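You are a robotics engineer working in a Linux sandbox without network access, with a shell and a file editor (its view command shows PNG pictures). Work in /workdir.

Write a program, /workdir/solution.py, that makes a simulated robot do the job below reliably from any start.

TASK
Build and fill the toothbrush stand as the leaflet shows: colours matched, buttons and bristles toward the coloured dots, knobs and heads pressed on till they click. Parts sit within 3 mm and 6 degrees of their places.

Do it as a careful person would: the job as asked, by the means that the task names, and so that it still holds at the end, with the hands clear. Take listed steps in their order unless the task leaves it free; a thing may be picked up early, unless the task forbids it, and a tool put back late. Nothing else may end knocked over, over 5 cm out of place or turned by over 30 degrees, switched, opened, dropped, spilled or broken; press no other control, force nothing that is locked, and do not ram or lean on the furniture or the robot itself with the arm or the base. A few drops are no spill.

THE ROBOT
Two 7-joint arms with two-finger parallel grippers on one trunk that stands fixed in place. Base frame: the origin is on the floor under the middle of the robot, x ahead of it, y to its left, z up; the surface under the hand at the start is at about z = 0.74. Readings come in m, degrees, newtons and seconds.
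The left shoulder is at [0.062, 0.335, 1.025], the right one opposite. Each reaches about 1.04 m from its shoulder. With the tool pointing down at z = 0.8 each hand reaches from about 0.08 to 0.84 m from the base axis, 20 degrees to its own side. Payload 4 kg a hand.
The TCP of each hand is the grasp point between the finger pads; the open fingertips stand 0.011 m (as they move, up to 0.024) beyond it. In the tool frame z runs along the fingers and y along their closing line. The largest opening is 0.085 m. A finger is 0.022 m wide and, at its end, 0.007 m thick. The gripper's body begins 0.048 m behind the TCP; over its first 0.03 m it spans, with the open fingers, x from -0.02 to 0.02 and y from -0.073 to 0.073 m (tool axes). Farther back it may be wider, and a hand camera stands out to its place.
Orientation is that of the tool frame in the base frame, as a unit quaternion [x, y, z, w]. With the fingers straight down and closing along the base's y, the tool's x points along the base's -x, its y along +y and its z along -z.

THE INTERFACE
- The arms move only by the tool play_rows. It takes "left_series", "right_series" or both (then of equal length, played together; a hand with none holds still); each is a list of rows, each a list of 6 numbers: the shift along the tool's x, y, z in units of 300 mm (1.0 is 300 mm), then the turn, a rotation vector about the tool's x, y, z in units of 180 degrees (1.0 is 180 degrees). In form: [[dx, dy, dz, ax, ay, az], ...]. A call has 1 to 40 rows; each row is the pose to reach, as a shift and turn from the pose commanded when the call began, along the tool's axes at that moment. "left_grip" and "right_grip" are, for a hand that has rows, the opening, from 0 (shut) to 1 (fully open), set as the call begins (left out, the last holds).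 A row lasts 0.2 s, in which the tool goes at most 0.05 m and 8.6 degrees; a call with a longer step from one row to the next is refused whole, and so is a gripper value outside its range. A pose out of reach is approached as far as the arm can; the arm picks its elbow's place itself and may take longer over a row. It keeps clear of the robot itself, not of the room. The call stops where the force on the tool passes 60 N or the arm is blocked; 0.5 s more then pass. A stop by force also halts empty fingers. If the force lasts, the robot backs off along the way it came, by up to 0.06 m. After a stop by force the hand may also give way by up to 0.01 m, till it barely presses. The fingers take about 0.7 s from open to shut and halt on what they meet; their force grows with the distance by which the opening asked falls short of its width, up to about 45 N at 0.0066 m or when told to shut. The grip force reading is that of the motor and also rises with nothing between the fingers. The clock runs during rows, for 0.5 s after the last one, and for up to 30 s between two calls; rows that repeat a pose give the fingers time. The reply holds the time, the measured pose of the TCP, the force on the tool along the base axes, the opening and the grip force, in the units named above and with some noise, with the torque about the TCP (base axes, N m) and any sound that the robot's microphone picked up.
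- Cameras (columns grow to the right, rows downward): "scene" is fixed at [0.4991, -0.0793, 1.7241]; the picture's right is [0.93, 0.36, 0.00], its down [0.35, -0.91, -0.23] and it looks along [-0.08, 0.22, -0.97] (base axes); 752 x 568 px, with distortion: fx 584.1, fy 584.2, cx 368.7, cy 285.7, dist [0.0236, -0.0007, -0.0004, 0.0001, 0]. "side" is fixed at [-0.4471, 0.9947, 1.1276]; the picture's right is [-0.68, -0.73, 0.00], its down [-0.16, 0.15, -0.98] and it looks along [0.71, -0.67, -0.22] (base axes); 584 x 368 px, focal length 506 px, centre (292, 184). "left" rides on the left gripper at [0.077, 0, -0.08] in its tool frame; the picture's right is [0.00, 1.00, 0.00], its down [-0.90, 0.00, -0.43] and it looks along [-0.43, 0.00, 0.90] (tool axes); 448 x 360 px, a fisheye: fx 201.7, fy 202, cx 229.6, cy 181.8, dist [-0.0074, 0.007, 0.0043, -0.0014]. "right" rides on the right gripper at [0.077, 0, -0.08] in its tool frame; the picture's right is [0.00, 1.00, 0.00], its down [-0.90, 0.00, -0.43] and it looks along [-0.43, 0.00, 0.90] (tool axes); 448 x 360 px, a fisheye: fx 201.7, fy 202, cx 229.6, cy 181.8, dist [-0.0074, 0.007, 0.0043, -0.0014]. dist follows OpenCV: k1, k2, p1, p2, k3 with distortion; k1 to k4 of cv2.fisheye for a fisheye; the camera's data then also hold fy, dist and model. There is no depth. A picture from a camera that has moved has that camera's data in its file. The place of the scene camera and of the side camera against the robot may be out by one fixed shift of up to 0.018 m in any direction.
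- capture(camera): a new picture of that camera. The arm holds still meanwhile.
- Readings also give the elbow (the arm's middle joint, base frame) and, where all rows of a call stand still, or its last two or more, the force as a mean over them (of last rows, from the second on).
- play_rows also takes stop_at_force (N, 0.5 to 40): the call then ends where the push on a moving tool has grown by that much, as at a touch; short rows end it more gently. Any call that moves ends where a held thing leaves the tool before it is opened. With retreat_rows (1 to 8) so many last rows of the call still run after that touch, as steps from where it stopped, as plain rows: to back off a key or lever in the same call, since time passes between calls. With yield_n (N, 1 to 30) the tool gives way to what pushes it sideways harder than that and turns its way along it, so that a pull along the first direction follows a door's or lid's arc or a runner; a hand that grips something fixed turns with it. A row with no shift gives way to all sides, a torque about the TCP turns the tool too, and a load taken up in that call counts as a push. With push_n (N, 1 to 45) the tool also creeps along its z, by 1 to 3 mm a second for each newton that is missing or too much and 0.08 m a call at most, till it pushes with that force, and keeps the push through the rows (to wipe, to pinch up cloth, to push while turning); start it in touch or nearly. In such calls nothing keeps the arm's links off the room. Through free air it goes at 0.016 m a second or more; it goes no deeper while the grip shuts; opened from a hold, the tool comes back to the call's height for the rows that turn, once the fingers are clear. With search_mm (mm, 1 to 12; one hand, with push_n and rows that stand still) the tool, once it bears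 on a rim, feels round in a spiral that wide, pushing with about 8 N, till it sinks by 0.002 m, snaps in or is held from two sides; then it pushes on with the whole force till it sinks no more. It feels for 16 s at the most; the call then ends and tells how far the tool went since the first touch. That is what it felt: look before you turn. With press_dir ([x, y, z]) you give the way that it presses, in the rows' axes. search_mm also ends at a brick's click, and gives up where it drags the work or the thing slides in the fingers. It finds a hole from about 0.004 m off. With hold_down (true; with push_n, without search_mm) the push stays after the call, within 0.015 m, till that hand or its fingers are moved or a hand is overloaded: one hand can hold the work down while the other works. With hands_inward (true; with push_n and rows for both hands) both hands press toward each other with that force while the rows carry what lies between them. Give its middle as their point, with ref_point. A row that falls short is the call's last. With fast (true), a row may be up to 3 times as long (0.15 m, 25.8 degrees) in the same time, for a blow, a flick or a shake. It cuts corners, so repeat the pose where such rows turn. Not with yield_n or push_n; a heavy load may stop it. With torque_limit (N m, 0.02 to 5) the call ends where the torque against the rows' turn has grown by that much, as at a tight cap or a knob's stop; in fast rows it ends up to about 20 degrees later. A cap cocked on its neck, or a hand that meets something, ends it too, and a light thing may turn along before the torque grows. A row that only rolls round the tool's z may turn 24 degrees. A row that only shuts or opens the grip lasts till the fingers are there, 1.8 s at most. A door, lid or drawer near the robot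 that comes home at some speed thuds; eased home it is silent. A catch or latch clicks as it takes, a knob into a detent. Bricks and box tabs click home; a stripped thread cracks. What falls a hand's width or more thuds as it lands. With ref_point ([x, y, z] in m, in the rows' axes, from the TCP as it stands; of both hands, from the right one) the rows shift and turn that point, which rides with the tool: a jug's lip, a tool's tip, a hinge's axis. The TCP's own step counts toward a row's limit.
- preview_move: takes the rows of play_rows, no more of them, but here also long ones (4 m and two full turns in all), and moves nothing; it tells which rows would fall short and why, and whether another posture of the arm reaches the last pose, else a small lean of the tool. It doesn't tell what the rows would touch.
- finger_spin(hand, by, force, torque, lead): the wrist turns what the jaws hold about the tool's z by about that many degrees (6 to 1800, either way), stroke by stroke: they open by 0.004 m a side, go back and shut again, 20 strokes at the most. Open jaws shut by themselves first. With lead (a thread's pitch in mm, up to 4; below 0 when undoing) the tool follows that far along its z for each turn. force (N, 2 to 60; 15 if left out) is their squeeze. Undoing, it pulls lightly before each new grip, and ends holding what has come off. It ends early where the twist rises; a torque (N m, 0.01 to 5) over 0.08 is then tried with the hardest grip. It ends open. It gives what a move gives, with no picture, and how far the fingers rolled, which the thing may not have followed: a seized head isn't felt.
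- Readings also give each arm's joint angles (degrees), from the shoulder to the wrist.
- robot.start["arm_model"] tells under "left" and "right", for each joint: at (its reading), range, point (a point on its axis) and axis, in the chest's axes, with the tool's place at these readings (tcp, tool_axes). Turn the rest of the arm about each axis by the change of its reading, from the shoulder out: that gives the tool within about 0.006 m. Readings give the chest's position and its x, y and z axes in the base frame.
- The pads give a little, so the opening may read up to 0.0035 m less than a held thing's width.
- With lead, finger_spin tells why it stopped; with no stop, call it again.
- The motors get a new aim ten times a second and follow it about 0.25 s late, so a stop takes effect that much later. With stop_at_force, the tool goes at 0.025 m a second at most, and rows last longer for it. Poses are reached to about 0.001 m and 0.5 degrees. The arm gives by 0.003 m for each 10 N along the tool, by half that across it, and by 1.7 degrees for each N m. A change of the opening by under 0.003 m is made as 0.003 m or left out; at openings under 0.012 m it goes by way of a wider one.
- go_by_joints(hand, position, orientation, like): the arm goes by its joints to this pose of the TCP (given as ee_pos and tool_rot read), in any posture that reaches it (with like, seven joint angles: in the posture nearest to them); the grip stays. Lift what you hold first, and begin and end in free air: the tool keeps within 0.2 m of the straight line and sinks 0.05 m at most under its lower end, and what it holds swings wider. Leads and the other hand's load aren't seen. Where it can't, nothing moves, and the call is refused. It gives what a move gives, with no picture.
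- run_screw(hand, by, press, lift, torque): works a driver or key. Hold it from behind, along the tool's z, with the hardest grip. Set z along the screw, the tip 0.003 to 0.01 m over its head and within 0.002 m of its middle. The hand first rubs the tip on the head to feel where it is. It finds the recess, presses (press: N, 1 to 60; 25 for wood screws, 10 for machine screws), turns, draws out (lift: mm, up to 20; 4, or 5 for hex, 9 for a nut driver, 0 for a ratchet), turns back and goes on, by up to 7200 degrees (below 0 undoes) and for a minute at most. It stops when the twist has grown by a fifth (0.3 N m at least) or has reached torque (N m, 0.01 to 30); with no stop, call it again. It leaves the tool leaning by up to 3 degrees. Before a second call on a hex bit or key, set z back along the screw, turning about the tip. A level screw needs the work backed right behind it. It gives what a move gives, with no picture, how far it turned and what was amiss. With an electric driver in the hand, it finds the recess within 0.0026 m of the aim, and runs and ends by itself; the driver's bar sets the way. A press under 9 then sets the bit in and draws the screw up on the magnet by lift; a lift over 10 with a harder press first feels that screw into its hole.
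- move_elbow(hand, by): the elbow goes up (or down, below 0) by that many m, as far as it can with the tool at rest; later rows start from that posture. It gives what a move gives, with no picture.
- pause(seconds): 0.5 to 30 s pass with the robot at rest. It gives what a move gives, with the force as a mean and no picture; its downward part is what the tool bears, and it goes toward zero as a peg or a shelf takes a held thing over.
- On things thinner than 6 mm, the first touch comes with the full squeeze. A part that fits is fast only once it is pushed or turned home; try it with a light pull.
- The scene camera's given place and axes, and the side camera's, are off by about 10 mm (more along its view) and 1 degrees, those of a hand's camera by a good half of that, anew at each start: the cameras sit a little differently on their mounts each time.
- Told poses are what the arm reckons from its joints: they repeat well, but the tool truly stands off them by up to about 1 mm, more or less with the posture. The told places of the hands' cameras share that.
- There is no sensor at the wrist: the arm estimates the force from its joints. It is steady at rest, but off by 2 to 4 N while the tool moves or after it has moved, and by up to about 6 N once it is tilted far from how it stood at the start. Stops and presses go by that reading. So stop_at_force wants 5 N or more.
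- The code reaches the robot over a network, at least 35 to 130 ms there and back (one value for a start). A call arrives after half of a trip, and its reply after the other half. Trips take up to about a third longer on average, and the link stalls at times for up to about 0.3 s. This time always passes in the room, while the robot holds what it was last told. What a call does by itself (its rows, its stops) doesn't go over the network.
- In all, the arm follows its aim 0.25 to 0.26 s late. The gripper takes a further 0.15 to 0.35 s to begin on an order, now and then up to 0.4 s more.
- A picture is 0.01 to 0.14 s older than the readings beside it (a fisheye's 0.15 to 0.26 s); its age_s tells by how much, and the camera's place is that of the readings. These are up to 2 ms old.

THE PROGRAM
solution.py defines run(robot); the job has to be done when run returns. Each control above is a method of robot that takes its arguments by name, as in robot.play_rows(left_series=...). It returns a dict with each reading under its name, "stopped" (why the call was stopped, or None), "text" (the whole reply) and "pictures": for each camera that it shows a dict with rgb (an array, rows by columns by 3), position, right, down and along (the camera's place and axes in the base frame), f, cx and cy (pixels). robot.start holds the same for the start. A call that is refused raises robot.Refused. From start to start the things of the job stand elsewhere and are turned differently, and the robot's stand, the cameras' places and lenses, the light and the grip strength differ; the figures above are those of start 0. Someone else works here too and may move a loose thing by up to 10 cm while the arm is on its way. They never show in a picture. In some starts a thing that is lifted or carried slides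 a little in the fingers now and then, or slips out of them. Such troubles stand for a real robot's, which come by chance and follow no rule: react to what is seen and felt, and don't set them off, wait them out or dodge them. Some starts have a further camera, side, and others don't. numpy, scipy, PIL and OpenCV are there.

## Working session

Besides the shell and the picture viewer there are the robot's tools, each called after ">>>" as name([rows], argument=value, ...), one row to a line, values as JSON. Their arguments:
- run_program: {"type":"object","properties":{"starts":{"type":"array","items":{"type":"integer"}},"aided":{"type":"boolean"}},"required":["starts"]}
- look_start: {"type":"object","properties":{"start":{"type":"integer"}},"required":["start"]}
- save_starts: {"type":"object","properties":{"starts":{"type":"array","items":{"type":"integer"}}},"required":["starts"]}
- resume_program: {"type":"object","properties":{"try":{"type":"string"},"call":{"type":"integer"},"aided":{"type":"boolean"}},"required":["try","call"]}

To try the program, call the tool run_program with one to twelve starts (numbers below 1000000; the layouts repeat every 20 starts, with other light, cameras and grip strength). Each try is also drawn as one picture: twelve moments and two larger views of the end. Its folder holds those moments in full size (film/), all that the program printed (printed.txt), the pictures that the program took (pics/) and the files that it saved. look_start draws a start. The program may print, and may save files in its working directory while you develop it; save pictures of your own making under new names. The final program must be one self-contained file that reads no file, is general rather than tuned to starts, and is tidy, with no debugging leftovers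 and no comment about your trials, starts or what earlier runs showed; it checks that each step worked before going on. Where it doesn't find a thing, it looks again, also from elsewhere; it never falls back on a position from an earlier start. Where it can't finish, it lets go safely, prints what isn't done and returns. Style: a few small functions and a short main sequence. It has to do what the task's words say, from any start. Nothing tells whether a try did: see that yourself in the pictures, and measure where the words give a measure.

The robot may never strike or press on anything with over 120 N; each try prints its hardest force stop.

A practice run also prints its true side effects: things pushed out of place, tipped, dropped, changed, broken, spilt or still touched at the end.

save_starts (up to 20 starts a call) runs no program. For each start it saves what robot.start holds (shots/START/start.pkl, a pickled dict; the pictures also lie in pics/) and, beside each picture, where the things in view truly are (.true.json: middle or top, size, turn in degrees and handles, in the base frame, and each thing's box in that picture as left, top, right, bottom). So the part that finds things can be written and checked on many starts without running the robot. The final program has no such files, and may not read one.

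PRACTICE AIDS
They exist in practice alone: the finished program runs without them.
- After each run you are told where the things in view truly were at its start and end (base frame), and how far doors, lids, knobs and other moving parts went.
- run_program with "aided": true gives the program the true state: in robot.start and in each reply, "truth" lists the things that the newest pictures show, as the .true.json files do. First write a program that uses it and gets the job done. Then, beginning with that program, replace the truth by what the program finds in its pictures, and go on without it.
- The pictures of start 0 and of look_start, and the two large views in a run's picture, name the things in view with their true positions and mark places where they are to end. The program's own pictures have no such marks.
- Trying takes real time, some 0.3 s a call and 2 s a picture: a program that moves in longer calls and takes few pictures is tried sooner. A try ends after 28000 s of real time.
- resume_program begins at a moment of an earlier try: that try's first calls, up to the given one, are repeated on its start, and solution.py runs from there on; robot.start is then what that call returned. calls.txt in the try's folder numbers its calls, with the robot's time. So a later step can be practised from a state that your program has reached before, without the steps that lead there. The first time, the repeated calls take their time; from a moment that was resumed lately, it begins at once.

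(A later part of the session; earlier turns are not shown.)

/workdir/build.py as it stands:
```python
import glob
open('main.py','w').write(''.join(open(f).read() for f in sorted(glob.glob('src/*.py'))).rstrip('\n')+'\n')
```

```bash
cd /workdir; ls; wc -l src/*.py; python build.py; wc -l main.py; cat wrap.py; cat drops_wrap.py
```

```text
__pycache__
build.py
calib.pkl
cases.pkl
dev.py
devlib.py
drops_wrap.py
e1.py
e2.py
e20.py
e21.py
e22.py
e23.py
e24.py
e3.py
e4.py
e5.py
e6.py
e7.py
ed.py
ev.py
evp.py
gal.py
gal2.py
geo.py
h.pkl
kin.py
lg
main.py
mech.py
mont.py
mount0l.npy
mount0r.npy
o1
o2
off.py
pics
runs
shots
shw.py
snapb.py
solution.py
src
src_ctx7_start
src_ctx8_start
src_ctx9_start
start0
syn.pkl
syn.py
t1.py
t10.py
t11.py
t12.py
t13.py
t14.py
t15.py
t16.py
t17.py
t18.py
t1l.py
t2.py
t20.py
t21.py
t22.py
t23.py
t24.py
t25.py
t26.py
t27.py
t28.py
t29.py
t3.py
t30.py
t31.py
t32.py
t33.py
t34.py
t35.py
t36.py
t37.py
t4.py
t40.py
t42.py
t43.py
t44.py
t45.py
t46.py
t5.py
t50.py
t51.py
t52.py
t53.py
t54.py
t55.py
t6.py
t60.py
t61.py
t62.py
t63.py
t64.py
t65.py
t66.py
t67.py
t7.py
t8.py
t9.py
truth.py
v
wrap.py
  106 src/a_head.py
  247 src/b_view.py
   91 src/c_base.py
  253 src/d_parts.py
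  192 src/e_arm.py
  264 src/f_bench.py
  297 src/g_job.py
 1450 total
1450 main.py
import sys; sys.path.insert(0,'/workdir')
from dev import run
import sys; sys.path.insert(0,'/workdir')
import dev
dev.DROPS[:]=[dict(cup=.15,post=.25,rail=.3,knob=.3,handle=.5,head=.4,beaker=.9,timer=.8,tube=.8)]
run=dev.run
```

```bash
cd /workdir; cat src/g_job.py
```

```text
# ------------------------------------------------------------------ the job

STEPS = (["cup"], ["post"], ["rail"], ["knob"], ["handle"], ["head"], ["beaker", "timer", "tube"])
PECKS = np.vstack([np.zeros((2, 3)), ring(1, 0, count=6)[:, :3], ring(2, 0, count=8)[:, :3]])


def relocate(bench, part, arm):
    """Find the part anew from where the hand is: where it was, then nearby, then from other sides."""
    view, spot = arm.look(), spot_of(part.pose)
    if tilt_of(part.pose):
        part.pose = likeliest(fallen([view], part, [part.pose]))
    else:
        part.pose = likeliest(standing([view], part, grid(spot, 0.008, 0.002), part.pose))
        if part.pose is None:
            part.pose = likeliest(standing([view], part, bench.free_spots(part, spot, 0.14)))
    if part.pose is None:
        bench.look_round(part, spot)


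def same_place(part, pose):
    change = inv(pose) @ part.pose
    return norm(spot_of(change)) < 0.012 and abs(wrap(yaw_of(change), part.kind.period)) < 15


def approach(bench, part, spare=None):
    """Bring a hand over the part, until a new picture confirms where it is; returns the plan."""
    before = None
    for _ in range(9):
        if part.pose is None:
            bench.seek(part)
        plan = bench.plan(part, part.pose, spare)
        if plan is None:
            raise Blocked("no hand can take it to its place")
        confirmed = before is not None and plan.arm is bench.active and same_place(part, before)
        if not confirmed:
            bench.call(plan.arm)
        try:
            bench.hover(plan.arm, part.pose @ plan.grip)
        except Trouble:
            part.tried.append(plan)
            raise
        plan.arm.grip(part.opening)
        if confirmed:
            return plan
        before = part.pose
        relocate(bench, part, plan.arm)
    raise Trouble("it is not where the pictures showed it")


def descend(bench, arm, hand):
    """Go straight down to a pose from above it."""
    arm.travel(raised(hand, arm.aim[2] - hand[2, 3]), bench.tops(), 0.02)
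    if arm.feel(hand) > 0.003 and arm.feel(hand) > 0.003:
        raise Trouble("something is in the fingers' way")


def take(bench, part, plan):
    """Go down, see that a standing part is between the fingers, and grip."""
    arm, pose, fallen = plan.arm, part.pose, tilt_of(part.pose)
    descend(bench, arm, pose @ plan.grip)
    if not fallen:
        pose, support = fit_pose([arm.look()], part.outline, pose, (1.5, 1.5, 0.1, 0.05, 0.05, 1), upright(spot_of(pose)))
        if support < 0.4:
            raise Trouble("it is not between the fingers")
    arm.grip(0.03 if part.name == "tube" and abs(plan.lean) < 90 else 0)
    if not arm.holds() or abs(arm.reading("width") - part.kind.width * MM) > (0.009 if fallen else 0.003):
        raise Trouble("the fingers missed it")
    part.pose, part.hold, arm.clicked = pose, inv(arm.pose()) @ pose, False
    part.hold[1, 3] = inv(plan.grip)[1, 3]


def seen_in_hand(view, part):
    """The part's pose in the hand's frame, as the picture shows it; it may have slid or tilted between the pads."""
    def colour(poses):
        return (0.5 * (part.colour is not None) + (part.name == "tube")) * part.likeness(view, poses)

    hold, pose = part.hold, view.hand @ part.hold
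    pivot = view.hand @ rigid([0, 0, part.kind.depth * MM], Rotation.from_euler("y", np.arctan2(*-hold[[0, 2], 2])))
    tilts = np.arange(-15, 16, 1.5)
    rolls = tilts if part.name == "head" else [0]
    poses, slides = variants(pose, pivot, np.arange(-3, 4, 1.5), [0], np.arange(-3, 22, 1.5), rolls, tilts, [0])
    outline, doubts = part.outline(apply(inv(pose), view.eye) / MM), 0.01 * norm(slides * [3, 1, 1, 1, 1, 1], axis=1)
    merits = np.concatenate([agreement(view, outline, chunk) + colour(chunk) for chunk in chunks(poses)]) - 0.5 * doubts
    # Each fit has a start, a share of the spread and a doubt that its merit has to outweigh.
    starts = [(pose, 0.25, 0), (pose, 1, 0.02)] + [(poses[k], 1, 0.12 + doubts[k]) for k in peaks(slides, merits, 4, 3)]
    spread = np.array([1, 0.5, 1.5, 1 if part.name == "head" else 0.2, 1, 4 if part.name == "handle" else 0.2])
    fits = [(*fit_pose([view], part.outline, start, share * spread, pivot), doubt) for start, share, doubt in starts]
    pose, support, _ = max(fits, key=lambda fit: fit[1] + colour(fit[0][None]) - fit[2])
    return inv(view.hand) @ pose if support > 0.4 else hold


def carry(bench, part, arm, pose):
    """Bring the held part to a little above a pose and see how it then sits in the hand; returns the picture."""
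    arm.travel(raised(pose @ inv(part.hold), (part.kind.lead + 42) * MM), bench.tops(part), norm(spot_of(part.hold)),
               max(0.1, (part.kind.steps[0][0] + 15) * MM))
    view = arm.look()
    if not arm.holds():
        raise Trouble("it slipped out of the fingers")
    part.hold = seen_in_hand(view, part)
    return view


def insert(arm, part, pose, tight=False):
    """Lower the held part to a pose; where it is caught, lift it and try a little aside. Returns whether it got there."""
    hand, gap = pose @ inv(part.hold), (part.kind.lead + 3) * MM
    for offset in PECKS:
        aside = upright(offset * MM) @ hand
        arm.go(arm.aim_for(raised(aside, gap + 0.004)))
        reached = arm.feel(raised(aside, -0.004), 0.0025) < 0.001
        if tight and reached:
            return False
        if tight:
            arm.press(20)
        gap = arm.pose()[2, 3] - hand[2, 3]
        if gap < part.kind.slack * MM or arm.clicked:
            return True
    return False


def set_down(bench, part, arm, pose):
    """Stand the held part at a pose on the table or in its rack."""
    carry(bench, part, arm, pose)
    insert(arm, part, pose)
    arm.grip(part.opening)
    part.pose = pose


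@contextmanager
def holding(bench, part, plan):
    """Take the part; where what is then done with it fails, it is set back or, if it has fallen, looked for."""
    arm = plan.arm
    part.tried.append(plan)
    take(bench, part, plan)
    try:
        yield
    except Trouble:
        if arm.holds():
            set_down(bench, part, arm, part.pose)
        else:
            part.pose = part.hold = None
            bench.look_round(part, arm.aim[:3])
            for other in bench.named(*next(step for step in STEPS if part.name in step)):
                other.placed &= other.name in ("knob", "head")  # it may have hit those that are not pressed on
        raise
    finally:
        part.hold = None


def push_clear(bench, part):
    """Push the part into the open with the shut fingertips, where there is a way, and look for it again."""
    arm, hand, push = bench.way_out(part) or (None, None, 0)
    if arm is not None:
        bench.call(arm)
        bench.hover(arm, hand)
        arm.grip(0)
        descend(bench, arm, hand)
        arm.feel(upright(push) @ hand_pose(arm.aim))
    bench.look_round(part, part.bulk().mean(0) + push)


def make_way(bench, part):
    """Set the part, or else a neighbour that keeps the hands from it, down on a free place; failing that, push it clear."""
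    near = [other for other in bench.parts if other.pose is not None and not other.placed
            and norm(spot_of(other.pose) - spot_of(part.pose)) < 0.15 and (other is part or not other.kind.rack)]
    for other in sorted(near, key=lambda other: (other is not part, -other.kind.pinch)):
        place = bench.spare_place(other)
        if place is not None:
            plan, fallen = approach(bench, other, place), tilt_of(other.pose)
            with holding(bench, other, plan):
                set_down(bench, other, plan.arm, place @ upright(yaw=plan.turn))
            if fallen:
                bench.look_round(other, spot_of(place))
            return
    push_clear(bench, part)


def seen_goal(bench, part, view):
    """The part's place; that of a post or a head is on the socket or the shaft as the picture shows it."""
    goal = bench.goal(part)
    if part.name == "post":
        pose, support = fit_pose([view], lambda eye: rectangle(8.35, 8.35, 10), goal, (1.5, 1.5, 0.02, 0.02, 0.02, 0.02))
        goal = pose if support > 0.6 else goal
    if part.name == "head":
        handle = next(other for other in bench.named("handle") if other.colour == part.colour)
        pose, support = fit_pose([view], handle.body, handle.pose, (0.3, 0.3, 0.1, 1, 1, 0.1))
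        goal[:2, 3] = apply(pose if support > 0.4 else handle.pose, 0.15 * UP)[:2]
    return goal


def put(bench, part, plan):
    """Carry the held part to its place and put it in."""
    arm, turn = plan.arm, upright(yaw=plan.turn)
    for _ in range(3):
        view = carry(bench, part, arm, bench.goal(part) @ turn)
        if not bench.follow_base(view, [part.bulk(view.hand @ part.hold)]):
            bench.follow_base(arm.look(), guess=bench.find_base(arm))
            continue
        goal = seen_goal(bench, part, view) @ turn
        if insert(arm, part, goal, part.loose):
            part.pose = goal
            return
    raise Trouble("it does not go in")


def click(part, plan):
    """Press a part home from above with the shut fingertips."""
    arm, hand = plan.arm, part.pose @ plan.grip
    arm.grip(part.opening)
    arm.rise(arm.aim[2] + 0.045 - part.kind.depth * MM)
    arm.go(arm.aim_for(raised(hand, 0.05 - part.kind.depth * MM)))
    arm.grip(0)
    arm.feel(hand, 0.0025)
    arm.press(55)


def inspect(bench, part, arm):
    """Let go of the part and measure how it stands, a handle from the front; it and its head may lean about its foot."""
    arm.grip(part.opening)
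    bench.hover(arm, part.pose @ upright([-0.03, 0, 0]) @ part.grip() if part.name == "handle" else hand_pose(arm.aim))
    view = arm.look()
    bench.follow_base(view, [part.bulk()])
    faced = face([view], part, part.pose) if part.name == "handle" else part.pose
    if abs(wrap(yaw_of(faced) - yaw_of(part.pose))) > 10:
        part.pose = faced
    spread = (0.5, 0.5, 0.1, 1, 1, 4) if part.name in ("handle", "head") else (2, 2, 0.1, 0.05, 0.05, 4 if part.kind.period > 15 else 0.01)
    foot = raised(part.pose, -0.14 * (part.name == "head"))
    part.pose, support = fit_pose([view], part.outline, part.pose, spread, foot)
    if support < 0.52:
        raise Trouble("it is not seen in its place")


def sits(bench, part):
    """Whether the part is where the leaflet has it; its first tries have to be the more exact."""
    off = inv(bench.goal(part)) @ part.pose
    turn = abs(wrap(yaw_of(off), part.kind.period)) * (part.kind.period > 15)
    return not part.loose and norm(spot_of(off)[:2]) < 0.003 and abs(off[2, 3]) < 0.004 and turn < min(3 + 0.7 * len(part.tried), 5)


def move(bench, part, plan):
    """Take the part and put it in its place."""
    arm = plan.arm
    with holding(bench, part, plan):
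        put(bench, part, plan)
    if part.loose and not arm.clicked:
        click(part, plan)
    part.loose &= not arm.clicked
    part.placed = arm.clicked


def let_go(arm, part):
    """Open the hand and withdraw it; what it still holds is first lowered until it stands."""
    if arm.holds():
        hand = hand_pose(arm.aim)
        arm.feel(raised(hand, TABLE + (part.kind.pinch + part.kind.depth - 10) * MM - hand[2, 3]))
    arm.grip(max(part.opening, arm.reading("width") + 0.012))
    arm.park()


def advance(bench, part):
    """Bring a part to its place or, where no hand can, make way for it."""
    try:
        plan = approach(bench, part)
    except Blocked:
        return make_way(bench, part)
    if not sits(bench, part):
        move(bench, part, plan)
    inspect(bench, part, plan.arm)
    part.placed |= sits(bench, part)


def install(bench, part):
    """Try a few times to get a part to its place, starting afresh where a step fails."""
    for _ in range(5):
        if part.placed:
            return
        try:
            advance(bench, part)
        except Trouble as trouble:
            print(f"{part}: {trouble}")
            let_go(bench.active, part)
            if isinstance(trouble, Lost):
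                return


def run(robot):
    bench = Bench(robot)
    try:
        bench.survey()
        for step in STEPS:
            parts = bench.named(*step)
            for part in 4 * parts:
                install(bench, part)
            if not all(part.placed for part in parts):
                raise Trouble("a part does not get to its place")
    except Trouble as trouble:
        print(f"Stopped: {trouble}. Not done: {', '.join(str(part) for part in bench.parts if not part.placed)}")
    bench.active.rise(HIGH)
```

```bash
cd /workdir; cat src/f_bench.py
```

```text
# ------------------------------------------------------------------ the bench

# Places to look from: the first on the table, the others from the base and toward the arm's own side.
FIRST_LOOKS = ((0.45, 0.05), (0.4, 0.22), (0.56, 0.22))
CLOSE_LOOKS = ((0.01, 0, 0.96, 0, -5), (0.05, -0.06, 0.875, 0, -10), (0.04, 0.06, 0.875, 15, 0),
               (0.03, 0.05, 0.875, 70, 0), (-0.01, 0.03, 0.875, 130, 0), (0.02, 0, 0.875, 10, -25), (0, 0, 1.06, 0, -10))
WIDE_LOOKS = ((0.1, 0.1, 1.08, 0, -10), (-0.05, 0.2, 1.08, 0, 0), (-0.05, 0.38, 1.08, 0, 0), (0.11, 0.35, 1.08, 0, -5))
OTHER_LOOKS = ((-0.1, 0.03, 1.06, 90, 0), (-0.08, 0.3, 1.06, 120, 0), (0.1, 0.48, 1.06, 90, 0), (0.12, 0.2, 1.08, 70, 0))
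SEARCH_ORDER = ("handle", "head", "rail", "post", "cup", "beaker", "timer", "tube", "knob")

WORK_AREA = (0.3, 0.62)  # half its depth and half its width, round the base
SIGHT = np.linspace([0.077, 0, -0.08], [0.02, 0, -0.007], 10)  # from the camera toward the pads

Plan = namedtuple("Plan", "arm yaw lean grip turn")


class Bench:
    """What is known of the things on the table, and the arms that work there."""

    def __init__(self, robot):
        self.arms = [Arm(robot, side) for side in ("left", "right")]
        self.parts = [Part(name, colour) for name in KINDS for colour in
                      (COLOURS if name in ("cup", "handle", "head") else [None] * (2 if name in ("post", "knob") else 1))]
        self.active, self.base, self.stations = self.arms[0], None, None
        self.leaflet, self.racks = [], []

    def named(self, *names):
        return [part for part in self.parts if part.name in names]

    def table(self):
        return self.base[2, 3] - BASE_HEIGHT

    def call(self, arm):
        """Make room for this arm, or straighten its posture where its elbow has swung aside."""
        if self.active is not arm or abs(arm.reading("joint angles")[2]) > 45:
            self.active.park()
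        self.active = arm

    def tops(self, but=None, racks=True):
        """Points on all that stands on the table."""
        parts = [part.bulk() for part in self.parts if part is not but and part.pose is not None]
        return np.vstack([apply(self.base, BASE_TOP), *self.leaflet, *parts, *self.racks * racks])

    def hover(self, arm, hand, least=TABLE):
        """Stand safely above a pose."""
        tops, aim = self.tops(), arm.aim_for(hand)
        aim[2] = max(headroom(aim[None], tops, 0.03)[0], least)
        arm.travel(hand_pose(arm.within_reach(aim)), tops)

    def tour(self, arm, looks):
        self.call(arm)
        arm.rise(HIGH)
        arm.grip(0.085)
        x, y, _ = spot_of(self.base)
        return [arm.look_from(x + dx, y + arm.sign * dy, *rest) for dx, dy, *rest in looks]

    def find_base(self, arm):
        """Find the base by its dots; returns its rough pose."""
        self.call(arm)
        arm.rise(HIGH)
        for x, y in FIRST_LOOKS:
            base = base_in(arm.look_from(x, arm.sign * y, 1.08, 0, -5), [x, arm.sign * y])
            if base is not None:
                return base
        raise Trouble("the base is not found")

    def measure_base(self, arm):
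        """Measure the base from close by, and with it this arm's camera."""
        for _ in range(3):
            self.base = self.find_base(arm)
            views = self.tour(arm, CLOSE_LOOKS)
            measured = calibrate(views, self.base)
            if measured is not None:
                arm.mount, self.base = measured
                arm.border = arm.sign * self.base[1, 3] + WORK_AREA[1]
                self.stations = read_stations(views, self.base)
                return
        raise Trouble("the base does not match its pictures")

    def follow_base(self, view, held=(), guess=None):
        """Measure anew where the stand is; returns whether the picture shows it there."""
        placed = [part for part in self.parts if part.placed]
        marks = BASE_MARKS[view.shows(view.project(posed(BASE_MARKS, self.base)[0]), [*held, *(p.bulk() for p in placed)]) > 0]
        for rail in (part for part in placed if part.name == "rail"):
            points, tangents = posed(rail.body(None), inv(self.base) @ rail.pose)
            marks = np.vstack([marks, np.hstack([points / MM, tangents])])
        base, support = fit_pose([view], lambda eye: marks, self.base if guess is None else guess,
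                                 (1.5, 1.5, 0.1, 0.02, 0.02, 0.3), reaches=(4, 2, 1.5))
        if support > 0.45:
            for part in placed:
                part.pose = base @ inv(self.base) @ part.pose
            self.base = base
        return support > 0.45

    def free_spots(self, part, middle, half, racks=False):
        """Where the part may be on the free table round a spot; in its rack too, unless racks count as in the way."""
        spots = grid([*middle[:2], self.table() + part.kind.rest * MM * (not racks)], half, 0.004)
        room = cKDTree(self.tops(part, racks)[:, :2]).query(spots[:, :2])[0]
        return spots[room > np.clip(0.7 * part.kind.steps[0][0], 8, 14) * MM]

    def search(self, part, views, middle, half):
        """Look round a spot for a lost part. It may stand, lie or lean on the table or on any wood, but is not sunk in them."""
        def nearby(*groups):
            spots = np.vstack([group + shift for group in groups for shift in grid([0, 0, 0], 0.0025, 0.005)])
            return spots[(abs(spots[:, :2] - middle[:2]) < half).all(1)]

        def sunk(pose):
            core = apply(pose, np.outer(np.linspace(0.15, 0.85, 6), part.length * MM * UP))
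            x, y, z = (wood[:, None] - core).T
            return tilt_of(pose) < 180 and (core[:, 2].min() < TABLE or ((np.hypot(x, y) < 0.004) & (z > 0.002) & (z < 0.04)).any())

        others = [other for other in self.parts if other is not part and other.pose is not None]
        for view in views:
            view.free = view.free_of([other.bulk() for other in others if other.length > 30 or other.colour == (part.colour or "")])
        wood = nearby(apply(self.base, BASE_TOP), *self.racks, *(other.bulk() for other in others if other.name == "rail"))
        stands = np.vstack([self.free_spots(part, middle, half), wood, nearby(*(spot_of(self.goal(p)) for p in self.parts))])
        rests = np.vstack([self.free_spots(part, middle, half, True), wood]) + 0.004 * UP
        down = [choice for choice in fallen(views, part, fallen_guesses(views, part, rests)) if not sunk(choice[1])]
        return likeliest([*standing(views, part, stands, rise=4), *down])

    def look_round(self, part, spot):
        """Look for a lost part from three sides of a spot, and then from closer by."""
        views = []
        for height, away, half, yaws in ((HIGH, 0.11, 0.2, (70, 180, 290)), (TABLE + 0.2, 0.05, 0.11, (260, 150, 50))):
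            arm = max(self.arms, key=lambda arm: arm.sign * spot[1] + 0.2 * (arm is self.active))
            self.call(arm)
            arm.rise(HIGH)
            arm.grip(0.085)
            for yaw in bearing(spot - arm.shoulder) + arm.sign * np.array(yaws):
                x, y, _ = apply(upright(spot, yaw), np.array([-away, 0, 0]))
                self.hover(arm, hand_pose([x, y, 0, yaw, 0, 0]), height)
                views.append(arm.look())
            part.pose = self.search(part, views, spot, half)
            spot = spot if part.pose is None else spot_of(part.pivot(part.pose))
        self.call(arm)

    def seek(self, part):
        """Look over the whole table for a lost part, and then closely at what may be it."""
        for looks in (WIDE_LOOKS, OTHER_LOOKS):
            for arm in sorted(self.arms, key=lambda arm: arm is not self.active):
                guess = self.search(part, self.tour(arm, looks), spot_of(self.base) + [0.06, 0, 0], WORK_AREA)
                if guess is not None:
                    self.look_round(part, spot_of(part.pivot(guess)))
                if part.pose is not None:
                    return
        raise Lost("it is not found")

    def survey(self):
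        """Find the base, the leaflet and the parts, and give each part its site."""
        for arm in self.arms:
            arm.park()
        views = []
        for arm in self.arms:
            self.measure_base(arm)
            views += self.tour(arm, WIDE_LOOKS)
        leaflet = find_leaflet(views, self.base)
        if leaflet is not None:
            sheet = [on_leaflet(share, y) for share in np.linspace(0, 1, 21) for y in range(-210, 211, 12)]
            self.leaflet = [apply(leaflet, np.array(sheet) * MM)]
        for part in sorted(self.parts, key=lambda part: SEARCH_ORDER.index(part.name)):
            part.pose = likeliest(standing(views, part, self.free_spots(part, spot_of(self.base) + [0.06, 0, 0], WORK_AREA)))
        found = [part for part in self.parts if part.pose is not None]
        self.racks = [grid(spot_of(part.pose) + (part.kind.rack - part.kind.rest) * MM * UP, (0.02, 0.024), 0.01) for part in found if part.kind.rack]
        for part in self.parts:
            part.site = (BACK_X, self.stations.get(part.colour, 0))
            if part.name in FRONT_POCKETS:
                part.site = (FRONT_X, FRONT_POCKETS[part.name][0])
        for name in ("post", "knob"):
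            pair = sorted(self.named(name), key=lambda part: 0 if part.pose is None else -part.pose[1, 3])
            for part, y in zip(pair, POST_SITES):
                part.site = (BACK_X, y)

    def goal(self, part):
        return self.base @ upright(np.array([*part.site, part.kind.seat]) * MM)

    def hands(self, part, pose, fallen):
        """For each grip that can be had, the pose of the hand; it points down and keeps its fingertips off what is under them."""
        half, tops, hands = part.opening / MM / 2 + 4, self.tops(part), {}
        lowest = np.array([(101, 0, -78), *itertools.product((-11, 0, 11), (-half, half), [23])]) * MM
        for grip in part.grips(fallen):
            hand = pose @ part.grip(*grip)
            if hand[2, 2] < -0.63 and abs(hand[2, 1]) < (0.3 if lies(pose) else 0.45):
                points = apply(hand, lowest)
                under = norm(points[:, None, :2] - tops[:, :2], axis=2) < 0.009
                lift = max(0, *(np.where(under, tops[:, 2], self.table()).max(1) + 0.002 - points[:, 2]))
                tips = points[1:, 2].reshape(3, 2).min(0).mean() + lift
                if lift < 0.003 or tilt_of(pose) and tips < apply(pose, grip[2] * MM * UP)[2] + 0.002:
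                    hands[grip] = raised(hand, lift)
        return hands

    def strains(self, part, pose, hands, opening, watch=False):
        """For each arm and each of these hands, how awkward it is to be at the part in that pose and, if asked, to watch it."""
        tops, ground, middle = self.tops(part), pose[2, 3] * (not tilt_of(pose)), apply(pose, part.kind.pinch * MM * UP)
        height = headroom(middle[None], tops, (part.kind.pinch + part.kind.depth) * MM if opening else 0.03)[0]
        away = norm(tops[:, :2] - middle[:2], axis=1)
        near = tops[(away > 0.008) & (away < 0.17 + np.maximum(tops[:, 2] - middle[2], 0))]
        columns = np.vstack([near - drop * UP for drop in np.arange(0, 0.25, 0.012)])
        columns = columns[columns[:, 2] > max(ground + 0.012 if ground > TABLE + 0.006 else TABLE, middle[2] - 0.04)]
        screen = cKDTree(columns)
        return {(arm, *angles): arm.strain(hand, opening, columns, height)
                + 2 * (watch and screen.query(apply(hand, SIGHT))[0].min() < 0.012)
                for arm in self.arms for angles, hand in hands.items()}

    def plan(self, part, source, spare=None):
        """The easiest way for one hand to take the part to its place, or to a spare one; or None. New ways come first."""
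        fallen, goal = tilt_of(source) > 0, self.goal(part) if spare is None else spare
        if fallen and spare is None:
            return None
        hands, ends = self.hands(part, source, fallen), self.hands(part, goal, fallen)
        picks, puts = self.strains(part, source, hands, part.opening, True), self.strains(part, goal, ends, part.opening)
        plans = [(cost + puts[arm, end, lean, height] + (not fallen) * ((lean / 22) ** 2 + 6 * (yaw not in part.kind.grips))
                  + abs(wrap(end - yaw)) / 900 + 0.2 * (arm is not self.active) + fallen * abs(height - part.length / 2) / 60
                  + sum(1 / (1 + abs(wrap(yaw - old.yaw)) / 40 + abs(lean - old.lean) / 12) for old in part.tried if old.arm is arm),
                  Plan(arm, yaw, lean, inv(source) @ hands[yaw, lean, height], end - yaw))
                 for (arm, yaw, lean, height), cost in picks.items() if cost < np.inf for end, *same in ends
                 if same == [lean, height] and (fallen or (end - yaw) % part.kind.period == 0) and puts[arm, end, lean, height] < np.inf]
        return min(plans, key=lambda plan: plan[0], default=(0, None))[1]

    def spare_place(self, part):
        """A free place on the table from which the part gets on, more upright if it has fallen and can be turned; or None."""
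        spots = grid([0.44, 0, self.table()], (0.12, 0.44), 0.04)
        others, tilt = cKDTree(self.tops(part)[:, :2]), tilt_of(part.pose)
        spots = spots[peaks(spots, others.query(spots[:, :2])[0], 8, 0.1)]
        stances = [(0, 0)] * (tilt < 180) + [(90, heading) for heading in (230, 50, 270, 90, 180, 0)] * (tilt > 0) + [(180, 0)] * (tilt > 90)
        for (tilt, heading), spot in itertools.product(stances, spots):
            place = upright(spot) @ part.stance(tilt, heading * np.sign(spot[1]))
            onward = upright(spot) if tilt else None
            if (others.query(part.bulk(place)[:, :2])[0].min() > 0.035 and norm(spot - spot_of(part.pose)) > 0.03
                    and (tilt_of(part.pose) == 180 or self.plan(part, place, onward)) and self.plan(part, part.pose, place)):
                return place
        return None

    def free_pushes(self, part):
        """The pushes that bring the part farther from everything else and no nearer to the table's edges, the best first."""
        def gaps(push):
            return others.query((part.bulk() + push)[:, :2])[0]

        def outside(push):
            return norm(np.maximum(abs(part.bulk().mean(0) + push - [0.51, 0, 0])[:2] - (0.2, 0.5), 0))

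        others, lying = cKDTree(self.tops(part)[:, :2]), tilt_of(part.pose) == 90
        ways = [upright(yaw=bearing(part.pose[:3, 2]) + yaw)[:3, 0] for yaw in range(0, 360, 90 if lying else 30)]
        pushes = [length * way for way in ways for length in (0.03, 0.06, 0.1, 0.15)]
        pushes = [push for push in pushes if gaps(push).min() > gaps(0).min() + 0.005 and outside(push) <= outside(0)
                  and all((gaps(share * push) < 0.006).sum() <= (gaps(0) < 0.006).sum() + 2 for share in np.linspace(0, 1, 8))]
        return sorted(pushes, key=lambda push: 0.1 * norm(push) - min(gaps(push).min(), 0.06))

    def way_out(self, part):
        """The arm, the hand's pose and the push by which shut fingertips bring the part into the open; or None."""
        tops, bulk = self.tops(part), part.bulk()
        for push, gap in itertools.product(self.free_pushes(part)[:8], (0.016, 0.008)):
            tip = bulk.mean(0) - unit(push) * (np.ptp(bulk @ unit(push)) / 2 + gap)
            tip[2] = tops[norm(tops[:, :2] - tip[:2], axis=1) < 0.013, 2].max(initial=TABLE) + 0.003
            hands = {(yaw, lean): hand_pose([*tip + 2e-4 * abs(lean) * UP, yaw, lean, 0]) @ upright(-0.024 * UP)
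                     for yaw in ANY[::2] for lean in LEANS[1::2] if tip[2] < bulk[:, 2].max() - 0.003}
            starts = self.strains(part, part.pose, hands, 0)
            ends = self.strains(part, upright(push) @ part.pose, {key: upright(push) @ hand for key, hand in hands.items()}, 0)
            costs = {key: starts[key] + ends[key] + (key[2] / 22) ** 2 for key in starts}
            if min(costs.values(), default=np.inf) < np.inf:
                arm, yaw, lean = min(costs, key=costs.get)
                return arm, hands[yaw, lean], push
        return None
```

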